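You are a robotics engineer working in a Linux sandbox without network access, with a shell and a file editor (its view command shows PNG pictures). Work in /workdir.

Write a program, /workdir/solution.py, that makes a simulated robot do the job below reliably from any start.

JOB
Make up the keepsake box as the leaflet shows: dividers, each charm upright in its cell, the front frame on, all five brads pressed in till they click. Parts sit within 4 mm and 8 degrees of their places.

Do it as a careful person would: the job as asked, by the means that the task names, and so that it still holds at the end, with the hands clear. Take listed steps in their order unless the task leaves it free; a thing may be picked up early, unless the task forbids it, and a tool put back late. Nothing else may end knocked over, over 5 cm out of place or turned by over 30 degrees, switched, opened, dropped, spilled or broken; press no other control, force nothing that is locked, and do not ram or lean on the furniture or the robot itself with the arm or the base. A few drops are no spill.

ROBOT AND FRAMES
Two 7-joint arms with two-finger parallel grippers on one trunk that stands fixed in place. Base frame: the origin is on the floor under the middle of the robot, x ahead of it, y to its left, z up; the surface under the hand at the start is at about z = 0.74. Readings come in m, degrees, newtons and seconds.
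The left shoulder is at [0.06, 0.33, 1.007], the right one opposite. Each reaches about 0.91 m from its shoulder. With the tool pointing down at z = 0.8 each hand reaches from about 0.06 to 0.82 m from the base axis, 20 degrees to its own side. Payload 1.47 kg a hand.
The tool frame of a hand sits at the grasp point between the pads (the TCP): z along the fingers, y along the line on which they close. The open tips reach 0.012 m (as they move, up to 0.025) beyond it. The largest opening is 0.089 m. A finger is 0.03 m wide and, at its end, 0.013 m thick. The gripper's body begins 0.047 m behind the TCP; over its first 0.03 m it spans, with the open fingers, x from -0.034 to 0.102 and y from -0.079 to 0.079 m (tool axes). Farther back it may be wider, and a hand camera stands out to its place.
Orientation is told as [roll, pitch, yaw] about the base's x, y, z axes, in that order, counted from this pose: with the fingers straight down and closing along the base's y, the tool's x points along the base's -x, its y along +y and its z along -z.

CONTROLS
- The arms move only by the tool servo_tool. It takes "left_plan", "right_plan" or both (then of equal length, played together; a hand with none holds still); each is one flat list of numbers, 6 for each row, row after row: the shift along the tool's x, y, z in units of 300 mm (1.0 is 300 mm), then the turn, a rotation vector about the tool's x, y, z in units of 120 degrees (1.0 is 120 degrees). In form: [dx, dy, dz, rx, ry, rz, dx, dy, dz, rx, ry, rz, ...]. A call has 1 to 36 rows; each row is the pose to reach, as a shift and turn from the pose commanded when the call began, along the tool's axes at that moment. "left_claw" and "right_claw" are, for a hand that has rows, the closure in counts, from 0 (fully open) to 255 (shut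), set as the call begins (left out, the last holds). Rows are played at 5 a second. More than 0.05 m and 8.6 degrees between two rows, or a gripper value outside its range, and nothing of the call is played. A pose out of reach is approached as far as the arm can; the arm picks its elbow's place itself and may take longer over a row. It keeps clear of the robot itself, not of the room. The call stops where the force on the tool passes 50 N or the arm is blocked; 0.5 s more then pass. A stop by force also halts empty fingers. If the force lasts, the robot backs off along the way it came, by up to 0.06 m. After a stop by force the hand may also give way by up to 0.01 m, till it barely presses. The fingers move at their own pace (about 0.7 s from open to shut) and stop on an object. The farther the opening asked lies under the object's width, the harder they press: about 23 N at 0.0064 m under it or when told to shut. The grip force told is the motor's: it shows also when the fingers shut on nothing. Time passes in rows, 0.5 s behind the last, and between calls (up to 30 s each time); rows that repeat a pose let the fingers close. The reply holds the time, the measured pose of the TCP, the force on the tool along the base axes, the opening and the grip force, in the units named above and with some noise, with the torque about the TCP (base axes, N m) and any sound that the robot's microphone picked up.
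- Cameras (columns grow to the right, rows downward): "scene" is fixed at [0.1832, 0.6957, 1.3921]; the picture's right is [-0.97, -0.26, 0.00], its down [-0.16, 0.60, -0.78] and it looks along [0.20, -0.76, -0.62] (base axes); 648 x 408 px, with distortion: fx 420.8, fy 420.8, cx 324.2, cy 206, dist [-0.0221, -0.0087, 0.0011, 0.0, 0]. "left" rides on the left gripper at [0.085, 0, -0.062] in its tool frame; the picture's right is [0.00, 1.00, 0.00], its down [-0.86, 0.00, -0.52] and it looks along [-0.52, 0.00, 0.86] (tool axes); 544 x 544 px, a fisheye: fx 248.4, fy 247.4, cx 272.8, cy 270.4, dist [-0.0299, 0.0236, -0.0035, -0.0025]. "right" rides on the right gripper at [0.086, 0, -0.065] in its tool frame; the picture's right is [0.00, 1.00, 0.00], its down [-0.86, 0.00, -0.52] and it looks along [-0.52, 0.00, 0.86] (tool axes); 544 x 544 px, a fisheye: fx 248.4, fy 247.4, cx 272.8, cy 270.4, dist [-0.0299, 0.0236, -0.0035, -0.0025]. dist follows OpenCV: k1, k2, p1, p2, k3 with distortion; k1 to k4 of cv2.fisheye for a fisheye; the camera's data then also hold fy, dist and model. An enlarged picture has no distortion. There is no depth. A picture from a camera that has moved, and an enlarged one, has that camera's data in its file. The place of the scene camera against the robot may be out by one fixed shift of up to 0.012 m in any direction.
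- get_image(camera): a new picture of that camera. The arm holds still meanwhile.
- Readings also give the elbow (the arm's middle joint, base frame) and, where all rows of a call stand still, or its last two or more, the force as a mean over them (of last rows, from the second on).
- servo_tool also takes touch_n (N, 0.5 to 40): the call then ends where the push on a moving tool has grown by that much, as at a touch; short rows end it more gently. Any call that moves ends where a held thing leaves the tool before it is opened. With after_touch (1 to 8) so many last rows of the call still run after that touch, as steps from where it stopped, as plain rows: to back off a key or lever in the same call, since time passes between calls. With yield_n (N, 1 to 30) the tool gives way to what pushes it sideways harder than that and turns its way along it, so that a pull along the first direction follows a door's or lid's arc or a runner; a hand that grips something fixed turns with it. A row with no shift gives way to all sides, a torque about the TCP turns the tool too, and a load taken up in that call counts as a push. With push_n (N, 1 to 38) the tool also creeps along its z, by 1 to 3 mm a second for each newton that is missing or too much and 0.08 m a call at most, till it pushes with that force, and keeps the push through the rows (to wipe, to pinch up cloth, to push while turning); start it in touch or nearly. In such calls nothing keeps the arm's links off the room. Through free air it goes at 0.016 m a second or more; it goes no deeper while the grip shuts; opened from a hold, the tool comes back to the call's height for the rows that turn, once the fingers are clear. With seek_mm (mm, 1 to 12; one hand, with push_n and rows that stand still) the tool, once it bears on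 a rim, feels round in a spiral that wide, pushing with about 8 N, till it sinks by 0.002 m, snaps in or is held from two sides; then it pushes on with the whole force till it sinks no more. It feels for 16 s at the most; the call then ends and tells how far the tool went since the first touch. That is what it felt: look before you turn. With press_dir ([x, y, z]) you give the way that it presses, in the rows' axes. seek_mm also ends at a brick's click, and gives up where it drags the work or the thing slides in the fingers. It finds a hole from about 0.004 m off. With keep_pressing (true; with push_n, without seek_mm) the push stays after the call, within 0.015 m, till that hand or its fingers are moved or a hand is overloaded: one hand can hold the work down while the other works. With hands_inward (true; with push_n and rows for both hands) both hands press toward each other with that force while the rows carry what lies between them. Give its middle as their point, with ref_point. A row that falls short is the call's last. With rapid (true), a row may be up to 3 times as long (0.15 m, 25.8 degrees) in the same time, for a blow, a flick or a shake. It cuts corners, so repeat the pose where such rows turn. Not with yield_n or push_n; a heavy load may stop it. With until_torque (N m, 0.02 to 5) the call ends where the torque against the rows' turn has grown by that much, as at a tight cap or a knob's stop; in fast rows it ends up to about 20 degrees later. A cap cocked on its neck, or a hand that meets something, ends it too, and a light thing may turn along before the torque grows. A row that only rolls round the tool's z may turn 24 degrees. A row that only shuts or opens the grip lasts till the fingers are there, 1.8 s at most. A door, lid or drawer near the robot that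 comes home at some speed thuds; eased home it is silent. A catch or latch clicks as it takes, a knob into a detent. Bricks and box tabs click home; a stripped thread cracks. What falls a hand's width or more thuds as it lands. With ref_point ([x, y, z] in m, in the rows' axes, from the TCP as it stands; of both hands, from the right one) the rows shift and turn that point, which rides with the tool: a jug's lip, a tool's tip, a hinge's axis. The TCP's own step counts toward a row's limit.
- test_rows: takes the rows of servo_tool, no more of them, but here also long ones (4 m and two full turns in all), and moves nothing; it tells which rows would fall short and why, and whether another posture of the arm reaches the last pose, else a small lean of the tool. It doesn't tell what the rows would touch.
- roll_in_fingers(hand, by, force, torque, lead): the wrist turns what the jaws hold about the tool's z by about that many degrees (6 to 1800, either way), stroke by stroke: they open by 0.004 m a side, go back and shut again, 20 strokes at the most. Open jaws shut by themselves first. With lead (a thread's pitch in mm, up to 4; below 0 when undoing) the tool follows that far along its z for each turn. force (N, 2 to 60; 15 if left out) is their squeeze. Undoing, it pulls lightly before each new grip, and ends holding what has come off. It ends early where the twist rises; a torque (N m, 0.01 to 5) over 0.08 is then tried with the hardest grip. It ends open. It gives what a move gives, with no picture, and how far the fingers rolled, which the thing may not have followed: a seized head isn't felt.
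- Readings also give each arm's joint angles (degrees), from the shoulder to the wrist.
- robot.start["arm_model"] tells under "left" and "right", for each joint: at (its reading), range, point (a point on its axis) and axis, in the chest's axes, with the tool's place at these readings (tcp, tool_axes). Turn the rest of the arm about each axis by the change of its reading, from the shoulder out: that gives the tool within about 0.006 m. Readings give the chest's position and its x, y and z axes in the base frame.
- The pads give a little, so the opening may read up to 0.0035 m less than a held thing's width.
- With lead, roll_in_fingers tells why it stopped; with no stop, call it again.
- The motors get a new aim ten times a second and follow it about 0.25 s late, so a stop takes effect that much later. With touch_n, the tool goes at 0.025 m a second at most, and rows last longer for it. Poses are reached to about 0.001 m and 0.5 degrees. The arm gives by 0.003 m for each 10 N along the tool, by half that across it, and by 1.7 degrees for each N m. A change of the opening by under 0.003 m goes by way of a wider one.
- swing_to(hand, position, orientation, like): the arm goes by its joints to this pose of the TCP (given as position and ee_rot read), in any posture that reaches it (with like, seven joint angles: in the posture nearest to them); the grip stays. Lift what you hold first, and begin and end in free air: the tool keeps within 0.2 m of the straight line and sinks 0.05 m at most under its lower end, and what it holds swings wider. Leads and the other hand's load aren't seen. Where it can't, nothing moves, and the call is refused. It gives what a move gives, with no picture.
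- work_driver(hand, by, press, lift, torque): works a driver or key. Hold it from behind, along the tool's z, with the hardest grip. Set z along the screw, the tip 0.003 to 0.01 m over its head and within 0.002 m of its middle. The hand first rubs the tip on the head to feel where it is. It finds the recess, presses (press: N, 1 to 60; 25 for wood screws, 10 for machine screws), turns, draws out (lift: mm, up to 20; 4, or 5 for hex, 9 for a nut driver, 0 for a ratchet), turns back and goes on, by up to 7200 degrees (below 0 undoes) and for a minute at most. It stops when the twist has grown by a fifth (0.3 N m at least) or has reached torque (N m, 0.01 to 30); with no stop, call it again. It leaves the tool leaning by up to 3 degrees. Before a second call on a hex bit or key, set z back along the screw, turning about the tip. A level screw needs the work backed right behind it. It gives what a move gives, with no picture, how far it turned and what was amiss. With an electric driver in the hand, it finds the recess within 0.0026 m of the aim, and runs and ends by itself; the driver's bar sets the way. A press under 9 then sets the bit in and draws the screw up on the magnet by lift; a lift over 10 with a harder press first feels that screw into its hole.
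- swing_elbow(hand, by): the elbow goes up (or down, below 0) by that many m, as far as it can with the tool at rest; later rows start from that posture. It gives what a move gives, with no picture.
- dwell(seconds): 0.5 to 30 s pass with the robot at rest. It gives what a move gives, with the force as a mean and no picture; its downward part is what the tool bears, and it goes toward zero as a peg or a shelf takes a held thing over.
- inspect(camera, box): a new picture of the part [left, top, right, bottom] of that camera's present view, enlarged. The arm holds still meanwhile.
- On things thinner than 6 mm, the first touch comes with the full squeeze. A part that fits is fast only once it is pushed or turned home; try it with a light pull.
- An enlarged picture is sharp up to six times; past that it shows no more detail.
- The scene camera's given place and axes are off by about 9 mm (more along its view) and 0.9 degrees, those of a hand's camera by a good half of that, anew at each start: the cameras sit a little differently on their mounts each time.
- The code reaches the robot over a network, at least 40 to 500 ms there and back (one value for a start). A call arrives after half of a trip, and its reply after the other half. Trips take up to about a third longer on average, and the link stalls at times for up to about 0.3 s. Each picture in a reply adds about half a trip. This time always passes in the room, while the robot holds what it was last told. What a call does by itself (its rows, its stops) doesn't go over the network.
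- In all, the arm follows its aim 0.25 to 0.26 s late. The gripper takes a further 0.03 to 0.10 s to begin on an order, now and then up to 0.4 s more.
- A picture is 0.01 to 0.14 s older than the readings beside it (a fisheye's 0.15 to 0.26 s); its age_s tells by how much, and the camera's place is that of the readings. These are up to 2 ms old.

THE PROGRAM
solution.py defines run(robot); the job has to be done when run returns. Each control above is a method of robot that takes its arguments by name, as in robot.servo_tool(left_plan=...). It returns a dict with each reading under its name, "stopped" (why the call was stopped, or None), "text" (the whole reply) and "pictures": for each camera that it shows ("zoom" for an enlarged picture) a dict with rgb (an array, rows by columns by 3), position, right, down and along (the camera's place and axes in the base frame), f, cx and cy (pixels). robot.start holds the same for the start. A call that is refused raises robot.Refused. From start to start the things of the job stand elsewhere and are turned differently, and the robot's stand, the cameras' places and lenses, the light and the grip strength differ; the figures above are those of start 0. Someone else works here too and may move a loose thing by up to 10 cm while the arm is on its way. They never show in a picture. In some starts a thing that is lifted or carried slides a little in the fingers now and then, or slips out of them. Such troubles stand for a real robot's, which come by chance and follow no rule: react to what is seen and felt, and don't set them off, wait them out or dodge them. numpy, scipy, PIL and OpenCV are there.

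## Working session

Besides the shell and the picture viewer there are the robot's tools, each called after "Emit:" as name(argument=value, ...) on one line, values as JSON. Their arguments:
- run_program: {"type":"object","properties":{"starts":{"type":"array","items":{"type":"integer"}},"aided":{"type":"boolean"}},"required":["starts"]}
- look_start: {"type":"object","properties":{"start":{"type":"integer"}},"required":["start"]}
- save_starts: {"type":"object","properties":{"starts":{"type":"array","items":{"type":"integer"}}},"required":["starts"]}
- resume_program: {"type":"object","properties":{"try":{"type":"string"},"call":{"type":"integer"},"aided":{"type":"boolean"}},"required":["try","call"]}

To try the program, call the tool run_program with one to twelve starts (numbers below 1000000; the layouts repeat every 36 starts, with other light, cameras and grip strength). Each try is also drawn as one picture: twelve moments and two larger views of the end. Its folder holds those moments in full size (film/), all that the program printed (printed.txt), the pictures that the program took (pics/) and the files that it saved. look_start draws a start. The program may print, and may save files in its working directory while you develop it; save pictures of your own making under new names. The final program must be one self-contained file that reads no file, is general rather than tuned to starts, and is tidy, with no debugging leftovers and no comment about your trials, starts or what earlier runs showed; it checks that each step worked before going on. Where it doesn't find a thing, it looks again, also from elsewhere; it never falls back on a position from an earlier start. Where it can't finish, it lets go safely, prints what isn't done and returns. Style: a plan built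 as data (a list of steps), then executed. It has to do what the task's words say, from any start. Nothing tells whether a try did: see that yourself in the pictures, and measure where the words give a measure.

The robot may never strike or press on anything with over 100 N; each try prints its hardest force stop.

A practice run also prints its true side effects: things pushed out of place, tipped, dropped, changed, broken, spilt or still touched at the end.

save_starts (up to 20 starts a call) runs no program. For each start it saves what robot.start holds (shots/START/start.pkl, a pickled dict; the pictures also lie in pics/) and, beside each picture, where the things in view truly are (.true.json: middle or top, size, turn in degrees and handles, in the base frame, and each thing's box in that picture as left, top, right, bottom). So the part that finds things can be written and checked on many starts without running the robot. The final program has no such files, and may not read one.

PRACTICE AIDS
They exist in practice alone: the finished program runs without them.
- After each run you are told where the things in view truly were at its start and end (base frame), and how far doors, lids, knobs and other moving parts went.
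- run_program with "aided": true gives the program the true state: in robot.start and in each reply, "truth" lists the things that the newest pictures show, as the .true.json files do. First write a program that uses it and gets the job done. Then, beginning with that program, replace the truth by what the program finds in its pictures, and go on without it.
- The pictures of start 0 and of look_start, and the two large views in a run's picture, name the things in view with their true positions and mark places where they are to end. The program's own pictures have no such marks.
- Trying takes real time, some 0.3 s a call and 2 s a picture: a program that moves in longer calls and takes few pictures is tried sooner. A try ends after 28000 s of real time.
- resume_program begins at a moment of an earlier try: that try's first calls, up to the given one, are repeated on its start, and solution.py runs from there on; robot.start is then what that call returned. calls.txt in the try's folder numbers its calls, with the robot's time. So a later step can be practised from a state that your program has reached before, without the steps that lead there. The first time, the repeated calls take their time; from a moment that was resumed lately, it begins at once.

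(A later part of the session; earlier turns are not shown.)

```bash
cd /workdir && cat src/f2_parts.py src/f3_kinds.py src/g_room.py
```

```text
SURE, LIKELY = 0.8, 0.56


@dataclass(frozen=True)
class Colour:
    """Ranges of hue (degrees), of its depth and of brightness, in the terms of tones()."""
    hue: float
    spread: float
    depth: tuple
    light: tuple = (-4, 1)

    def likeness(self, tone):
        light, red, green = np.moveaxis(tone, -1, 0)
        depth = np.hypot(red, green)
        astray = np.abs((np.degrees(np.arctan2(green, red)) - self.hue + 180) % 360 - 180)
        slopes = ((self.spread - astray) / (0.7 * self.spread), (depth - self.depth[0]) / (0.3 * self.depth[0]),
                  (self.depth[1] - depth) / 0.1, np.minimum(light - self.light[0], self.light[1] - light) / 0.3)
        return np.prod([np.clip(0.5 + slope, 0, 1) for slope in slopes], axis=0)


def likeness(colours, tone):
    return np.max([colour.likeness(tone) for colour in colours], axis=0)


@dataclass(eq=False)
class Kind:
    """A kind of part: its shape, the colours that it is known by and its lesser ones.

    Markings tells from a view how well a pose suits the part's way round. Clarity is the share of its edges that a
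    good picture shows."""
    name: str
    shape: Shape
    colours: list
    lesser: list = field(default_factory=list)
    markings: callable = None
    clarity: float = 1.0
    clicks: bool = False


@dataclass
class Fit:
    """A part's pose, the share of its edges that the pictures bear out, and whether they show its way round."""
    place: np.ndarray
    agreement: float
    checked: bool = True


def shadow(shape, place, eye, chart):
    """The cells of a chart that the part covers, as seen from the eye."""
    cover = np.zeros(chart.shape, np.uint8)
    eye = apply(inverse(chart.plane), eye)
    for solid in shape.solids:
        rays = apply(inverse(chart.plane) @ place, solid.corners) - eye
        cells = chart.reach - (eye - rays * eye[2] / rays[:, 2:])[:, :2] / chart.step
        cv2.fillConvexPoly(cover, cv2.convexHull(np.round(16 * cells[:, ::-1]).astype(np.int32)), 1, shift=4)
    return cover


def matches(shape, colours, rest, views, point, reach, known):
    """Slides the part's outline, lying in that way and turned all round, over its colours in the views.

    Known are (shape, pose) pairs whose colour does not count. Gives the chart of the places within reach of the
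    point, the poses tried at the point, and a map of scores for each of them."""
    step = max(0.6 * MM, shape.radius / 50, reach / 90)
    band = int(np.ceil(max(4 * MM, shape.radius / 12) / step))
    yaws = np.arange(0, 360 / (shape.likeness_turns if rest[2, 2] ** 2 > 0.9 else 1), min(15, 0.35 / shape.radius))
    places = [shape.resting(turn("z", yaw) @ rest, point) for yaw in yaws]
    plane = shift(*point[:2], apply(places[0], shape.corners)[:, 2].mean())
    patch, middles = Chart(plane, 1.35 * shape.radius + band * step, step), Chart(plane, reach, step)
    chart = Chart(plane, (patch.reach + middles.reach) * step, step)
    scores = np.zeros((len(places), *middles.shape))
    for view in views:
        image = (likeness(colours, tones(chart.draw(view), view.white)) * view.shows(chart.points)).astype(np.float32)
        for other, place in known:
            image *= 1 - cv2.dilate(shadow(other, place, view.eye, chart), np.ones((3, 3), np.uint8))
        for score, place in zip(scores, places):
            cover = shadow(shape, place, view.eye, patch)
            model = 1.7 * cover - 0.7 * cv2.dilate(cover, np.ones((2 * band + 1,) * 2, np.uint8))
            score += cv2.matchTemplate(image, model.astype(np.float32), cv2.TM_CCORR) / max(cover.sum(), 1) / len(views)
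    return middles, places, scores


def candidate(kind, rests, view, point, reach, known, tried):
    """The score and the middle of the likeliest thing of this kind within reach, away from the tried points."""
    best = (0.0, point)
    for rest in rests:
        middles, _, scores = matches(kind.shape, kind.colours, rest, [view], point, reach, known)
        scores = scores.max(axis=0)
        for spot in tried:
            scores *= np.linalg.norm((middles.points - spot)[..., :2], axis=-1) > 0.015 + kind.shape.radius / 8
        if scores.max() > best[0]:
            best = (scores.max(), middles.point(np.unravel_index(scores.argmax(), scores.shape)))
    return best


def edge_marks(kind, view, place, reach):
    """Looks across each edge that the view should show, as far as the reach, for the nearest step in colour.

    Gives the edge points, the directions across them, how far along those the steps lie and how clear they are."""
    shape, eye = kind.shape, apply(inverse(place), view.eye)
    point, along, first, second = shape.edges.transpose(1, 0, 2)
    sight = unit(eye - point)
    facing = np.sort([(first * sight).sum(axis=1), (second * sight).sum(axis=1)], axis=0)
    rim = (facing[0] < 0) & (facing[1] > 0)
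    crease = (facing[0] > 0.12) & ((first * second).sum(axis=1) < 0.6)
    chosen = np.flatnonzero((rim | crease) & (np.abs((along * sight).sum(axis=1)) < 0.93))
    lifted = point[chosen] + 0.2 * MM * (first + second)[chosen]
    hidden = np.any([solid.hides(lifted, eye) for solid in [*shape.solids, *shape.trimmings]], axis=0)
    chosen = chosen[~hidden & view.shows(apply(place, lifted))]
    across = unit(np.cross(along[chosen], sight[chosen]))
    across *= np.where((across * (first + second)[chosen]).sum(axis=1, keepdims=True) < 0, -1, 1)
    points, across, along = apply(place, point[chosen]), across @ place[:3, :3].T, along[chosen] @ place[:3, :3].T
    if not len(points):
        return points, across, np.zeros(0), np.zeros(0)
    step = max(reach / 12, 0.6 * view.grain(points))
    offsets = np.arange(-17, 18) * step
    probes = points[:, None] + offsets[:, None] * across[:, None]
    rgb = sum(view.sample(view.project(probes + aside * along[:, None])) / 3 for aside in (-0.5 * MM, 0, 0.5 * MM))
    tone = tones(rgb, view.white)
    rise = tone[:, 4:] + tone[:, 3:-1] - tone[:, 1:-3] - tone[:, :-4]
    steep = np.linalg.norm(rise * (0.5, 1.2, 1.2), axis=-1)[:, 1:-1]
    like = likeness(kind.colours + kind.lesser, tone)
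    within, beyond, offsets = like[:, :-6], like[:, 6:], offsets[3:-3]
    clear = np.tanh(steep / 0.15) * (0.2 + 0.8 * within) * np.where(rim[chosen, None], 1 - 0.5 * beyond, 0.2 + 0.8 * beyond)
    peaks = (steep[:, 1:-1] >= steep[:, :-2]) & (steep[:, 1:-1] > steep[:, 2:])
    merit = clear[:, 1:-1] * peaks * np.exp(-(offsets[1:-1] / reach) ** 2)
    rows, best = np.arange(len(points)), merit.argmax(axis=1) + 1
    before, at, after = (steep[rows, best + side] for side in (-1, 0, 1))
    finer = np.clip(0.5 * (after - before) / np.maximum(2 * at - before - after, 1e-6), -0.5, 0.5)
    return points, across, offsets[best] + finer * step, clear[rows, best] * (merit.max(axis=1) > 0)


def fit_edges(kind, views, guess, shifts, turns, reaches=(5, 3.5, 2.5, 1.6, 1, 1), axes=np.eye(3)):
    """Moves the guess till the part's edges lie on those in the views.

    The guess is in doubt by the shifts (millimetres) and turns (degrees), along the given axes or else the base's."""
    place = guess
    doubt = np.concatenate([np.broadcast_to(shifts, 3) * MM, np.radians(np.broadcast_to(turns, 3))])
    prior = np.kron(np.eye(2), axes.T) / doubt[:, None]
    for reach in np.array(reaches) * MM:
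        middle = apply(place, kind.shape.middle)
        points, across, offsets, clear = (np.concatenate(part) for part in zip(*(
            edge_marks(kind, view, place, reach) for view in views)))
        slopes = np.hstack([across, np.cross(points - middle, across)])
        moved = np.array([*(middle - apply(guess, kind.shape.middle)),
                          *Rotation.from_matrix(place[:3, :3] @ guess[:3, :3].T).as_rotvec()])
        change, misses = np.zeros(6), offsets
        for tolerance in (reach, reach / 2, reach / 4):
            weights = clear / (1 + (misses / tolerance) ** 2) ** 2 / (1.5 * reach) ** 2
            change = np.linalg.solve(slopes.T * weights @ slopes + prior.T @ prior,
                                     slopes.T * weights @ offsets - prior.T @ prior @ moved)
            misses = offsets - slopes @ change
        place = pose(middle) @ nudge(change) @ pose(-middle) @ place
    agreement = np.minimum(clear / 0.4, 1) * np.exp(-(misses / (0.6 * MM)) ** 2)
    return Fit(place, agreement.sum() / max(len(agreement), 20) / kind.clarity)


def icon_likeness(icon, shape, view, place):
    """How like its icon the top of a charm looks, from -1 to 1; nan if the view does not show it."""
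    chart = Chart(place @ shift(z=25.5 * MM), 15.5 * MM, 0.25 * MM)
    if apply(inverse(place), view.eye)[2] < 0.06 or view.shows(chart.points[::6, ::6]).mean() < 0.9:
        return np.nan
    image = cv2.blur(chart.draw(view).mean(axis=-1), (8, 8))
    return max(np.corrcoef(image[row:row + 104:8, column:column + 104:8].ravel(), icon.ravel())[0, 1]
               for row in range(6, 23, 2) for column in range(6, 23, 2))


def holes_likeness(shape, view, place):
    """Near 1 if the frame's lone hole shows where it should, and 0.56 if bare wood does; nan if that spot is hidden."""
    chart = Chart(place @ pose(shape.holes[0]), 6 * MM, 0.5 * MM)
    if not view.shows(chart.points[::4, ::4]).all():
        return np.nan
    image = cv2.blur(chart.draw(view).mean(axis=-1), (5, 5))
    return 0.56 + 0.44 * (1 - image[7:-7, 7:-7].min() / np.median(image))


def notch_likeness(shape, view, place):
    """Over 0.8 if a divider's faces are more broken where its notches should be than where it should be whole."""
    eye, along = apply(inverse(place), view.eye), unit(shape.slides[0][:3, 3])
    breaks = []
    for point, cut in shape.notches:
        outward = (point - shape.middle) * (1 - np.abs(along)) / (2.5 * MM, 2.5 * MM, 7 * MM)
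        outward = np.where(np.abs(outward) > 0.99, outward, 0)
        row = apply(place, point + np.array([-9, -2, 0, 2, 9])[:, None] * MM * along)
        if unit(eye - point) @ outward > 0.25 and view.shows(row).all():
            tone = tones(view.sample(view.project(row)[None])[0], view.white)
            step = np.linalg.norm(tone[1:-1, None] - tone[[0, -1]], axis=-1).min(axis=1).max()
            breaks.append((min(step, 0.3) - 0.12) * (1 if cut else -1))
    return 0.8 + np.mean(breaks) if breaks else np.nan


def right_way_round(kind, views, fit):
    """Gives a fit the half turn that the part's markings may call for. If neither way suits them, it is void."""
    options = [fit.place, fit.place @ kind.shape.flip]
    scores = np.array([[kind.markings(kind.shape, view, place) for place in options] for view in views])
    scores = scores[np.isfinite(scores).all(axis=1)]
    if not len(scores):
        return replace(fit, checked=False)
    scores = scores.mean(axis=0)
    return Fit(options[scores.argmax()], fit.agreement * (scores.max() > 0.55))


def colour_share(kind, view, place):
    """How much of the part's outline in the view has the colours that it is known by."""
    shape = kind.shape
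    chart = Chart(pose(apply(place, shape.middle), view.pose[:3, :3]), 1.3 * shape.radius, shape.radius / 40)
    inside = (shadow(shape, place, view.eye, chart) > 0) & view.shows(chart.points)
    return likeness(kind.colours, tones(chart.draw(view), view.white))[inside].sum() / max(inside.sum(), 1)


def ends_amiss(kind, views, place):
    """Whether a long part's colour stops short of one of its ends, or goes on beyond it, in all views of that spot."""
    for point, inside in kind.shape.ends:
        point = apply(place, [point])
        coloured = [likeness(kind.colours, tones(view.sample(view.project(point)[None]), view.white)).item() > 0.35
                    for view in views if view.shows(point).all()]
        if coloured and inside not in coloured:
            return True
    return False


def height_over(ground, points):
    """How far the lowest of the points is above the level blocks under them. A pin may stick in a narrow block."""
    least = np.inf
    for solid in ground:
        local = (points - solid.pose[:3, 3]) @ solid.pose[:3, :3]
        heights = local[(np.abs(local[:, :2]) < solid.half[:2]).all(axis=1), 2] - solid.half[2]
        if solid.pose[2, 2] > 0.999:
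            least = min([least, *(heights if solid.half[:2].min() > 0.05 else heights[heights > -4 * MM])])
    return least


def refine(kind, views, guess, ground):
    """Fits a part from a guess. Unless the views clearly say otherwise, it keeps its lean and lies on the ground."""
    shape, finely = kind.shape, (3.5, 2.5, 1.6, 1, 1)
    fit = fit_edges(kind, views, guess, (10, 10, 10 if shape.wobble else 0.3), (0.1, 0.1, 17))
    options = [(0.05, fit)]
    if shape.wobble:
        options.append((0, fit_edges(kind, views, fit.place, 10, (shape.wobble, shape.wobble, 17), finely)))
        height = height_over(ground, apply(fit.place, shape.outline))
        if abs(height) < 15 * MM:
            sight = apply(fit.place, shape.middle) - views[-1].eye
            lowered = pose(-height * sight / sight[2]) @ fit.place
            options.append((0.1, fit_edges(kind, views, lowered, (5, 5, 0.3), (0.1, 0.1, 6), finely)))
    for _, fit in options:
        height = height_over(ground, apply(fit.place, shape.outline))
        fit.agreement -= 10 * max(0.0, height - 3 * MM) + (height < -6 * MM)
    fit = max(options, key=lambda option: option[0] + option[1].agreement)[1]
    if fit.agreement <= 0 or max(colour_share(kind, view, fit.place) for view in views) < 0.2:
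        return Fit(fit.place, 0.0)
    fit.agreement -= 0.6 * ends_amiss(kind, views, fit.place)
    return right_way_round(kind, views, fit) if kind.markings else fit


def guesses(kind, views, point, reach, ground, known):
    """Poses that a part within reach of the point may have: the best upright one, then the others by their score."""
    shape = kind.shape
    around = Chart(pose((*point[:2], 1)), reach, reach / 2).points.reshape(-1, 3)
    broad = [solid for solid in ground if solid.half[:2].min() > 0.05]
    floors = {round(1 - height_over(solids, spot[None]), 3) for spot in around for solids in (broad, ground)} - {-np.inf}
    scored = []
    for rest in shape.rests:
        found = []
        for floor in floors:
            middles, places, scores = matches(shape, kind.colours + kind.lesser, rest, views,
                                              np.array([*point[:2], floor]), reach, known)
            for place, score in zip(places, scores):
                cell = np.unravel_index(score.argmax(), score.shape)
                found.append((score.max(), pose(middles.point(cell) - middles.plane[:3, 3]) @ place))
        distinct = []
        for score, place in sorted(found, key=lambda option: -option[0]):
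            apart = [gap(place, other) for _, other in distinct]
            if score > 0.15 and len(distinct) < 4 and all(distance > 7 * MM or angle > 20 for distance, angle in apart):
                distinct.append((score, place))
        if rest is shape.rests[0]:
            yield from (place for _, place in distinct[:1])
        scored += [(score - 0.03 * rank, place) for rank, (score, place) in enumerate(distinct)]
    ranked = [place for _, place in sorted(scored, key=lambda option: -option[0])]
    yield from ranked[:8]
    for place, way in itertools.product(ranked[:2], range(0, 360, 90) if shape.wobble else ()):
        middle = apply(place, shape.middle)
        yield pose(middle) @ turn("z", way) @ turn("y", shape.wobble) @ turn("z", -way) @ pose(-middle) @ place


def locate(kind, views, point, reach, ground, known=(), hints=()):
    """The best fit for a part that lies within reach of the point; hints are poses to try first."""
    best = Fit(np.eye(4), 0.0)
    views = [view.behind([solid for solid in ground if solid.distance(point) < 0.05 + kind.shape.radius]) for view in views]
    for guess in itertools.chain(hints, guesses(kind, views, point, reach, ground, known)):
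        fit = refine(kind, views, guess, ground)
        if fit.agreement > best.agreement + 0.02:
            best = fit
        if best.agreement > SURE:
            break
    slid = [refine(kind, views, best.place @ slide, ground) for slide in kind.shape.slides if best.agreement > 0.3]
    return max([best, *slid], key=lambda fit: fit.agreement)


PLYWOOD = [Colour(36, 9, (0.22, 0.63), (-4, -0.5)), Colour(43, 6, (0.205, 0.48))]
GOLD, GLARE = Colour(47, 6.5, (0.54, 2)), Colour(57, 9, (0.25, 2), (-0.3, 1))
LONG_DIVIDER = Kind("long divider", LONG, PLYWOOD, markings=notch_likeness)
SHORT_DIVIDER = Kind("short divider", SHORT, PLYWOOD, markings=notch_likeness)
FRONT_FRAME = Kind("front frame", FRAME, [Colour(24, 9, (0.16, 0.55))], markings=holes_likeness, clarity=0.84)
BRAD_STRIP = Kind("brad strip", STRIP, [Colour(38, 5.5, (0.26, 0.54))])
BRASS_BRAD = Kind("brass brad", BRASS, [GOLD, GLARE], clicks=True)
FLOWER_BRAD = Kind("flower brad", FLOWER, [Colour(0, 13, (0.3, 2))], [GOLD, GLARE], clicks=True)
ICONS = """
|             |   .:+*+:.   |             |   :...:     |             |     :+.     |     +:+.    |     ...     |             |
|   .     .   |  .+#####+.  |             |   ++:++.    | .*#*.  +#*: |    .+*+     |    + : +    |     . .     |  .....      |
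|     . ..    |  +*******+  |             |  .+***+.    |.####* *####:|   .+###+    |    .: .:    |  .  . .. .  | .+***+..... |
|    : + :.   | .*********. |         ++*.|  .+****.    |+#####*#####*|  .+#####+   |     .*:     |    .: :.    |:**********+:|
|   .  .  .   | .*********. |:*+.    +#**:|  .+****.    |+###########*|  :*******.  |      *      |   . + * ..  |+***********+|
|     :*:  .  | .****#****. | :###**###*  |   :***+.    |.###########:|  +#######:  |      *      |...:++*++:...|+****##*#***+|
|.:+:.*#*.:+:.| .*#######*. |  :##:**+#:  |   :****::.  | :#########* |  :*******:  |      +      |.    *#*    .|+****#*+*#**+|
|  .  :*:     |  :*#####*:  |   :##++##   |  .*******:  |  :#######*  |  :+******:  |      +      |...:++*++:...|+******+*#**+|
|   .  .  .   |   :*###*:.  |    .*###:   |  :******#:  |   :#####+   |  +*##**#*:  |      +      |  .. * + .   |+****#***#**+|
|   .: + :    |   .++:++.   |      ..     |  :******#:  |    :###+    |  +*##**#*:  |      +      |    .: :.    |+*****###***+|
|    .. .     |    :++*:    |             |  .*****##:  |     :#+     |  :*******:  |     .*      |  . .. .  .  |:***********+|
|   .     .   |    .***.    |             |  .+*****+.  |      +      | .+*****#*:  |     *#      |     . .     | ............|
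|             |    .+*+.    |             |   .+**+:.   |             | .********+  |     :+      |     ...     |             |
"""
WHITE, BLACK = 1, -1


def charm(index, name, colour, ink):
    icon = np.array([[" .:+*#".index(mark) for mark in line.split("|")[index + 1]] for line in ICONS.strip().splitlines()])
    either_way_up = np.array_equal(icon, icon[::-1, ::-1])
    shape = replace(CHARM, turns=2) if either_way_up else CHARM
    return Kind(f"{name} charm", shape, [colour], markings=partial(icon_likeness, ink * icon))


CHARMS = [charm(index, *looks) for index, looks in enumerate([
    ("snowflake", Colour(-140, 18, (0.22, 2)), WHITE), ("balloon", Colour(49, 8, (0.5, 2)), BLACK),
    ("bird", Colour(100, 26, (0.18, 2)), WHITE), ("cat", Colour(-16, 16, (0.17, 0.5)), BLACK),
    ("heart", Colour(3, 11, (0.42, 2)), WHITE), ("birdcage", Colour(44, 11, (0.125, 0.34)), BLACK),
    ("key", Colour(179, 20, (0.2, 2)), WHITE), ("flower", Colour(-76, 32, (0.15, 2)), WHITE),
    ("camera", Colour(30, 7.5, (0.57, 2)), BLACK)])]


# ------------------------------------------------------------------------------------------------------ getting about

ATTITUDES = np.array([turn("z", way) @ turn("y", tilt) @ turn("z", yaw - way) @ TOOL_DOWN for tilt in (0, 14, 28, 40)
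                      for way in (range(0, 360, 45) if tilt else [0]) for yaw in range(0, 360, 30)])


def furniture(box):
    """The table, the mat, the wall, the leaflet that leans behind the box and the dividers' stands."""
    leaflet = block((0, 60), (-195, 255), (0, 305)).moved(shift(0.132, 0, -0.009) @ turn("y", 28))
    solids = [block((-240, 360), (-1500, 600), (-60, -9)), block((-211, 112), (-360, 362), (-9, 0)),
              block((350, 500), (-1500, 1500), (-60, 1500)), leaflet]
    solids += [block((x - 6, x + 6), (y - 7, y + 7), (0, 10)) for x in (-139, -181) for y in (-290, -180, -53, 53)]
    return [solid.moved(box) for solid in solids]


def slant(tools):
    """The angle in degrees between the fingers and straight down."""
    return np.degrees(np.arccos(np.clip(-tools[..., 2, 2], -1, 1)))


def viewpoint(hand, point, distance, obstacles, earlier=(), leaning=False):
    """The cost and the tool pose of the handiest look at the point from a side that the earlier tool poses lack."""
    tools = ATTITUDES.copy()
    tools[:, :3, 3] = point - tools[:, :3, :3] @ (CAMERA + CAMERA_AIM * distance)
    joints, margin = hand.arm.solve(tools)
    steepness = np.degrees(np.arccos(-(tools[:, :3, :3] @ CAMERA_AIM)[:, 2]))
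    cost = np.abs(joints - hand.joints).max(axis=1) / 4 + ((steepness - 22) / 22) ** 2
    cost += (slant(tools) / 40) ** 2 * (not leaning) + np.maximum(0, 1 - margin / 20)
    for other in earlier:
        apart = np.degrees(np.arccos(np.clip((tools[:, :3, :3] * other[:3, :3]).sum(axis=1), -1, 1)))
        cost += 3 * np.maximum(0, 1 - apart[:, 0] / 80) + 4 * leaning * np.maximum(0, 1 - apart[:, 2] / 40)
    free = (margin > 4) & (clearance(tools, hand.balls(), obstacles) > 0.02)
    cost = np.where(free, cost, np.inf)
    return cost.min(), tools[cost.argmin()]


def joint_way(arm, first, last):
    shares = np.linspace(0, 1, 41)
    return shares, arm.forward(first + shares[:, None] * (last - first))[0]


def stays_clear(poses, balls, obstacles, margin):
    """Whether a way keeps the margin; near its ends it need keep no more than the ends do."""
    room = clearance(poses, balls, obstacles, margin)
    needed = np.interp(np.linspace(0, 1, len(poses)), (0, 0.2, 0.8, 1), (room[0], margin, margin, room[-1]))
    return (room >= needed - 2 * MM).all()


def route(arm, start, goal, balls, obstacles, margin):
    """Rows that lead from one tool pose to another, in reach and clear of the obstacles; None if there are none."""
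    shares, poses = joint_way(arm, *arm.solve([start, goal])[0])
    for end, index, weight in ((start, 0, 1 - shares), (goal, -1, shares)):
        error = Rotation.from_matrix(end[:3, :3] @ poses[index, :3, :3].T).as_rotvec()
        poses[:, :3, :3] = Rotation.from_rotvec(weight[:, None] * error).as_matrix() @ poses[:, :3, :3]
    flat = np.array([start[:2, 3], goal[:2, 3]]) - arm.shoulder[:2]
    radius = np.interp(shares, (0, 1), np.linalg.norm(flat, axis=1))
    bearing = np.interp(shares, (0, 1), np.arctan2(flat[:, 1], flat[:, 0]))
    height = np.interp(shares, (0, 1), (start[2, 3], goal[2, 3]))
    bulge = np.minimum(1, 6 * np.minimum(shares, 1 - shares))
    detours = itertools.product((0, 0.03, 0.07, 0.12, 0.2, -0.04, -0.1), (0, 0.015, 0.04, 0.08, 0.15))
    for inward, lift in sorted(detours, key=lambda detour: abs(detour[0]) + 3 * detour[1]):
        poses[:, 0, 3] = arm.shoulder[0] + (radius - inward * bulge) * np.cos(bearing)
        poses[:, 1, 3] = arm.shoulder[1] + (radius - inward * bulge) * np.sin(bearing)
        poses[:, 2, 3] = height + lift * bulge
        if stays_clear(poses, balls, obstacles, margin) and (arm.solve(poses[3:-3:2])[1] > 0).all():
            return paced(poses)
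    return None


def paced(poses, pace=0.038, turn_pace=7.8):
    """The same way in rows of even effort."""
    steps = [gap(a, b) for a, b in zip(poses, poses[1:])]
    effort = np.cumsum([0] + [max(distance / pace, angle / turn_pace, 1e-6) for distance, angle in steps])
    places = np.interp(np.linspace(0, effort[-1], int(effort[-1]) + 2)[1:], effort, np.arange(len(poses)))
    return [between(poses[int(place)], poses[min(int(place) + 1, len(poses) - 1)], place % 1) for place in places]


def travel(hand, goal, obstacles):
    """Takes the hand, and what it holds, to a tool pose through free air."""
    balls = hand.balls()
    joints = hand.arm.solve([goal])[0][0]
    far = np.abs(joints - hand.joints).max() > np.radians(15)
    if far and hand.load is None and stays_clear(joint_way(hand.arm, hand.joints, joints)[1], balls, obstacles, 0.03):
        hand.swing(goal, joints)
    else:
        rows = route(hand.arm, hand.aim, goal, balls, obstacles, 0.012)
        if rows is None:
            raise Trouble("there is no clear way for the arm")
        hand.play(rows + [goal])
    distance, angle = gap(hand.tool, goal)
    if distance > 6 * MM or angle > 3:
        raise Trouble(f"the {hand.name} hand did not get to where it was sent ({hand.readings['stopped']})")
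```

```bash
cd /workdir && cat src/h_planner.py src/i_bench.py
```

```text
# ----------------------------------------------------------------------------------------------------- choosing holds

HOVER = 0.055


@dataclass
class Move:
    """One carry: the hand, the width it grips, its pose at the pick, the part's pose in it, and where that goes."""
    hand: Hand
    width: float
    pick: np.ndarray
    held: np.ndarray
    goal: np.ndarray
    final: bool


def hold_costs(hands, shape, pinch, place, obstacles, play, drop, budget):
    """What each hold costs with the part at that place: an array over hands, the part's spins, attitudes and spots.

    Holds that would cost more than the budget are not looked into."""
    tools = place @ shape.spins[:, None, None] @ pinch.tools
    samples = tools[:, :, tools.shape[2] // 10]
    slanted = (slant(samples) / 35) ** 2
    posture = np.full((len(hands), *slanted.shape), np.inf)
    tried = (slanted < 3.6) & (slanted + pinch.costs.min(axis=1) < budget)
    for index, hand in enumerate(hands if tried.any() else ()):
        margin = hand.arm.solve([*samples[tried], *(shift(z=HOVER) @ samples[tried])])[1].reshape(2, -1).min(axis=0)
        posture[index, tried] = np.where(margin > 3, slanted[tried] + np.maximum(0, 1 - margin / 25), np.inf)
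    wanted = posture.min(axis=0)[..., None] + pinch.costs < budget
    fit = np.full(wanted.shape, np.inf)
    for lift in np.arange(0, drop + 1e-6, 2 * MM):
        lifted = shift(z=lift) @ tools[wanted]
        fingers = clearance(lifted, finger_balls(pinch.width, play), obstacles, 2.5 * MM)
        clear = fingers > 0.5 * MM
        body = np.zeros(len(lifted))
        body[clear] = clearance(lifted[clear], body_balls(pinch.width + play), obstacles, 15 * MM)
        cost = 120 * lift + 0.3 * (1 - fingers / (2.5 * MM)) + 0.8 * (1 - body / (15 * MM))
        fit[wanted] = np.where(body > 1 * MM, cost, np.inf)
        wanted &= ~np.isfinite(fit)
    return posture[..., None] + fit


def choose_move(hands, shape, start, goal, obstacles, stages, habits):
    """The first carry on the cheapest way from start to goal, by way of the stages if need be; or None.

    The habits are an extra cost for each hand."""
    def survey(place, play, drop, budget):
        return [hold_costs(hands, shape, pinch, place, obstacles, play, drop, budget) for pinch in shape.pinches]

    def best_of(costs):
        return np.concatenate([cost.min(axis=1).reshape(len(hands), -1) for cost in costs], axis=1)

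    own = np.concatenate([pinch.costs.ravel() for pinch in shape.pinches]) + 1.5
    places, to_go = [goal], np.zeros(1)
    for budget, good in ((1.3, 3.4), (2.6, 5.5), (6, 6.5)):
        picks, puts = survey(start, PICK_PLAY, 0, budget), [survey(goal, PUT_PLAY, shape.drop, budget)]
        first = own + best_of(picks) + np.array(habits)[:, None]
        if (first + best_of(puts[0])).min() < good:
            break
    else:
        places += stages() if np.isfinite(first).any() else []
        puts += [survey(place, PUT_PLAY, 2 * MM, 4.5) for place in places[1:]]
        bests = np.array([best_of(put) for put in puts])
        links = np.array([(own + best + bests).min(axis=(1, 2)) for best in bests])
        to_go = np.array([0.0, *links[1:, 0]])
        for _ in range(2):
            to_go = np.minimum(to_go, (links + to_go).min(axis=1))
    totals = np.array([first + best_of(put) + rest for put, rest in zip(puts, to_go)])
    if not np.isfinite(totals).any():
        return None
    target, hand, hold = np.unravel_index(totals.argmin(), totals.shape)
    holds = [(index, *cell) for index, pinch in enumerate(shape.pinches) for cell in np.ndindex(pinch.costs.shape)]
    index, attitude, spot = holds[hold]
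    pinch = shape.pinches[index]
    here, there = (shape.spins[costs[index][hand, :, attitude, spot].argmin()] for costs in (picks, puts[target]))
    tool = pinch.tools[attitude, spot]
    return Move(hands[hand], pinch.width, start @ here @ tool, inverse(tool), places[target] @ there, target == 0)


# ---------------------------------------------------------------------------------------------------------- the bench

MAT_HEIGHT = 0.749
PARKED = {name: shift(0.32, y, 1.05) @ turn("z", 90) @ TOOL_DOWN for name, y in (("left", 0.58), ("right", -0.55))}
LOOKOUTS = [(-0.09, 0.32), (-0.09, 0.1), (-0.09, -0.14), (-0.09, -0.38), (0.16, -0.38), (0.16, -0.14), (0.16, 0.32)]
SWEEP = 0.15
RIM_COLOUR = np.array([0.85, 0.81, 0.73])
KIT = [FRONT_FRAME, BRAD_STRIP, *[LONG_DIVIDER] * 2, *[SHORT_DIVIDER] * 2, *CHARMS, FLOWER_BRAD, *[BRASS_BRAD] * 4]


@dataclass(eq=False)
class Part:
    """One thing on the table. Its place is None while it is lost or held."""
    kind: Kind
    place: np.ndarray = None
    last_seen: np.ndarray = None
    step: "Step" = None
    seated: bool = False
    clicked: bool = False

    @property
    def shape(self):
        return self.kind.shape

    @property
    def middle(self):
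        return apply(self.place, self.shape.middle)

    def lose(self):
        self.last_seen, self.place, self.seated = self.middle, None, False


class Bench:
    """What is known of the table, and the looking that keeps it so."""

    def __init__(self, robot):
        readings = dict(robot.start)
        self.hands = [Hand(robot, name, readings) for name in ("left", "right")]
        self.parts = [Part(kind) for kind in KIT]
        self.frame = self.parts[KIT.index(FRONT_FRAME)]
        self.box = self.home = None
        self.active = None
        self.done = set()

    def others(self, part=None):
        return [other for other in self.parts if other is not part and other.place is not None]

    def ground(self, part=None):
        """All that stands on the table, but for this part."""
        things = [solid for other in self.others(part) for solid in other.shape.blocks(other.place)]
        return furniture(self.home) + BOX.blocks(self.box) + things

    def airspace(self):
        """What a hand on its way keeps clear of: the ground, and a layer over it in which loose things may lie."""
        layer = block((-240, 360), (-600, 500), (-9, 34)).moved(self.home)
        return [layer] + [solid for solid in self.ground() if solid.corners()[:, 2].max() > self.home[2, 3] + 34 * MM]

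    def send(self, hand, tool):
        """Takes a hand to a tool pose, once the other is out of the way."""
        for other in self.hands:
            if other is not hand and gap(other.tool, PARKED[other.name])[0] > 0.02:
                travel(other, PARKED[other.name], self.airspace())
        self.active = hand
        travel(hand, tool, self.airspace())
        hand.settle()

    def view_from(self, point, distance, earlier=(), hands=None, leaning=False):
        """Brings a hand's camera to bear on the point, and gives that hand."""
        hands = hands or [hand for hand in self.hands if hand.load is not None] or self.hands
        options = [(*viewpoint(hand, point, distance, self.airspace(), earlier, leaning), hand) for hand in hands]
        cost, tool, hand = min(options, key=lambda option: option[0] + 0.8 * (option[2] is not self.active))
        if not np.isfinite(cost):
            raise Trouble("no camera can be brought to the spot")
        self.send(hand, tool)
        return hand

    # The box

    def sight_box(self):
        """Finds the box roughly, from the height at which the left hand starts."""
        hand = self.hands[0]
        start = hand.aim
        for x, y in ((0, 0), (-0.06, 0.12), (-0.06, -0.1), (0.06, 0)):
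            hand.glide(shift(x, y) @ start)
            box, score = spot_box(hand.look(), MAT_HEIGHT)
            if score > 1.8:
                self.box, self.home = box, pose(box[:3, 3])
                return
        raise Trouble("the box is not in sight")

    def box_sighting(self, hand):
        """Looks for the box anew. Gives its rough pose and a view with its holes."""
        tools = []
        for aside in (0, 0, 0.12, -0.12):
            self.view_from(self.box[:3, 3] + (0, aside, BOX_TOP), 0.29, tools, [hand])
            tools.append(hand.tool)
            rough = spot_box(hand.look(), self.box[2, 3])[0]
            view = hand.look_closely(apply(rough, BOX_HOLES * (1.25, 1.25, 1)))
            options = [(box, spot_holes(view, box, BOX_HOLES, BOX.hole_radius, 0.02))
                       for box in (rough @ turn("z", angle) for angle in (0, 90, 180, 270))]
            box, holes = max(options, key=lambda option: len(option[1]))
            if len(holes) == len(BOX_HOLES):
                return box, (view, holes)
        raise Trouble("the box's holes are not to be seen")

    def calibrate(self, hand):
        """Measures the box's pose, how the hand's camera sits on its mount, and its colour cast."""
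        box, sighting = self.box_sighting(hand)
        sightings, tools = [sighting], [hand.tool]
        for aside in (0.04, -0.04, 0):
            box, hand.mount, _ = fit_mount(sightings, box)
            self.view_from(apply(box, (0, aside, BOX_TOP)), 0.25, tools, [hand], leaning=True)
            tools.append(hand.tool)
            view = hand.look_closely(apply(box, BOX_HOLES * (1.2, 1.2, 1)))
            sightings.append((view, spot_holes(view, box, BOX_HOLES, BOX.hole_radius, 0.02)))
        box, hand.mount, miss = fit_mount(sightings, box)
        if miss > 0.15 * MM or sum(len(holes) for _, holes in sightings) < 15:
            raise Trouble("the views of the box do not agree")
        self.box, self.home = pose(box[:3, 3]) @ turn("z", heading(box)), pose(box[:3, 3])
        rim = apply(box, [between(pose(BOX_HOLES[a]), pose(BOX_HOLES[b]), share)[:3, 3]
                          for a, b in ((1, 2), (2, 4), (4, 3), (3, 1)) for share in np.linspace(0.1, 0.9, 20)])
        colours = [view.sample(view.project(rim[view.shows(rim)])[None])[0] for view, _ in sightings]
        hand.white = np.median(np.concatenate(colours), axis=0) / RIM_COLOUR

    def move_box(self, box):
        self.box = pose((*box[:2, 3], self.box[2, 3])) @ turn("z", heading(box))
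        for part in self.parts:
            if part.seated:
                part.place = self.box @ part.step.seat

    def box_in_place(self, view, blockers):
        """Checks the box's pose by its open holes, and by the frame once that is on; follows a small shift."""
        frame = self.frame
        view = view.behind([solid for part in self.others(frame) for solid in part.shape.blocks(part.place)] + blockers)
        shape, place, slack = BOX, self.box, 6 * MM
        if frame.seated:
            fit = fit_edges(FRONT_FRAME, [view], frame.place, (4, 4, 0.1), (0.05, 0.05, 2))
            if fit.agreement < LIKELY:
                return False
            shape, place, slack = FRAME, fit.place, 2 * MM
        holes = np.array([hole for hole in shape.holes if view.shows(Chart(place @ pose(hole), 8 * MM, 4 * MM).points).all()])
        found = spot_holes(view, place, holes, shape.hole_radius, slack) if len(holes) else {}
        seen, miss = fit_holes(view, found, place, holes, slack / 2) if found else (place, 0.0)
        if miss > 0.7 * MM or len(found) < 2 and not frame.seated:
            return False
        self.move_box(seen @ inverse(frame.step.seat) if frame.seated else seen)
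        return True

    def find_box(self, hand):
        """Finds the box again after it has been moved; under the frame, by the frame."""
        if self.frame.seated:
            self.move_box(self.examine(self.frame, 0.1).place @ inverse(self.frame.step.seat))
        else:
            box, (view, found) = self.box_sighting(hand)
            self.move_box(fit_holes(view, found, box, BOX_HOLES, 0.02)[0])

    # The parts

    def fit(self, part, views, point, reach, hints=()):
        """Locates the part near the point. A pose that another part of its build has already is void."""
        twins = [other for other in self.others(part) if other.kind.colours == part.kind.colours]
        fit = locate(part.kind, views, point, reach, self.ground(part), [(twin.shape, twin.place) for twin in twins], hints)
        taken = any(np.linalg.norm(apply(fit.place, part.shape.middle) - twin.middle) < 9 * MM for twin in twins)
        return Fit(fit.place, 0.0) if taken else fit

    def examine(self, part, reach=0.02):
        """Looks at a part from two sides, or from three if need be, and gives its fit."""
        views = []
        for _ in range(3):
            hand = self.view_from(part.middle, 0.15 + 0.8 * part.shape.radius + reach, [view.tool for view in views])
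            views.append(hand.look_closely(part.shape.surroundings(part.place, reach)))
            if len(views) > 1:
                fit = self.fit(part, views, part.middle, reach, [part.place])
                if fit.agreement > LIKELY:
                    return fit
        raise Trouble(f"the {part.kind.name} is not where it was taken to be")

    def review(self, part):
        """Takes the part's place from a close look; if that does not show it, it is lost."""
        try:
            part.place = self.examine(part).place
        except Trouble:
            part.lose()

    def search(self, wanted):
        """Looks for lost parts where they were last seen and then all over the table, in two rounds from two sides."""
        near = [(*part.last_seen[:2], self.home[2, 3]) for part in wanted if part.last_seen is not None]
        for points in (near, apply(self.home, [(x, y, 0) for x, y in LOOKOUTS])):
            earlier = [[] for _ in points]
            for keen, (point, tools) in itertools.product((False, True), zip(np.array(points), earlier)):
                missing = [part for part in wanted if part.place is None]
                if not missing:
                    return
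                hand = self.view_from(point, 0.3, tools)
                tools.append(hand.tool)
                for part in self.sweep(hand, point, missing, keen):
                    self.review(part)

    def sweep(self, hand, point, missing, keen):
        """Finds what it can of the missing parts round a point, from where the hand is. Gives those still in doubt.

        A keen sweep also follows up faint signs, and signs on top of other things."""
        wide = hand.look().behind([solid for solid in furniture(self.home) if lean(solid.pose) > 1])
        tried, doubtful = {part.kind: [] for part in missing}, []
        for part in missing:
            kind = part.kind
            known = [(other.shape, other.place) for other in self.others() if other.kind.colours == kind.colours
                     or not keen and not (kind.clicks and other.kind is BRAD_STRIP)] + [(BOX, self.box)] * (not keen)
            rests = part.shape.rests if keen or part.last_seen is not None else part.shape.rests[:1]
            while part.place is None and len(tried[kind]) < 3 + keen:
                score, middle = candidate(kind, rests, wide, point, SWEEP, known, tried[kind])
                if score < (0.17 if keen else 0.3):
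                    break
                view = hand.look_closely(middle + (part.shape.radius + 0.015) * np.vstack([np.eye(3)[:2], -np.eye(3)[:2]]))
                fit = self.fit(part, [view], middle, 0.02)
                if fit.agreement > 0.45:
                    part.place = fit.place
                    plain = fit.agreement > 0.72 and fit.checked and lean(fit.place) < 1
                    if not plain or kind.clicks or part.last_seen is not None:
                        doubtful.append(part)
                else:
                    tried[kind].append(middle)
        return doubtful

    def stages(self, part):
        """Poses in which the part could be set down on the mat, on the two free spots nearest to the box."""
        shape, spots = part.shape, []
        things = [solid for solid in self.ground(part) if solid.corners()[:, 2].max() > self.home[2, 3] + 1 * MM]
        points = Chart(self.home @ shift(x=-0.05), (0.16 - shape.radius / 2, 0.36 - shape.radius), 0.02).points.reshape(-1, 3)
        room = np.min([solid.distance(points + 5 * MM * UP) for solid in things], axis=0)
        merit = np.minimum(room, shape.radius + 0.05) - 0.03 * np.linalg.norm(points - self.home[:3, 3], axis=1)
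        for _ in range(2):
            spots.append(points[merit.argmax()])
            merit[np.linalg.norm(points - spots[-1], axis=1) < 0.1] = -1
        places = [shape.resting(turn("z", yaw) @ shape.rests[rest], spot) for spot in spots for rest in shape.steady
                  for yaw in range(0, 360 // shape.turns if rest == 0 else 360, 45)]
        outline = np.column_stack([shape.outline, np.zeros(len(shape.outline))])
        return [place for place, free in zip(places, clearance(places, outline, things)) if free > 4 * MM]
```

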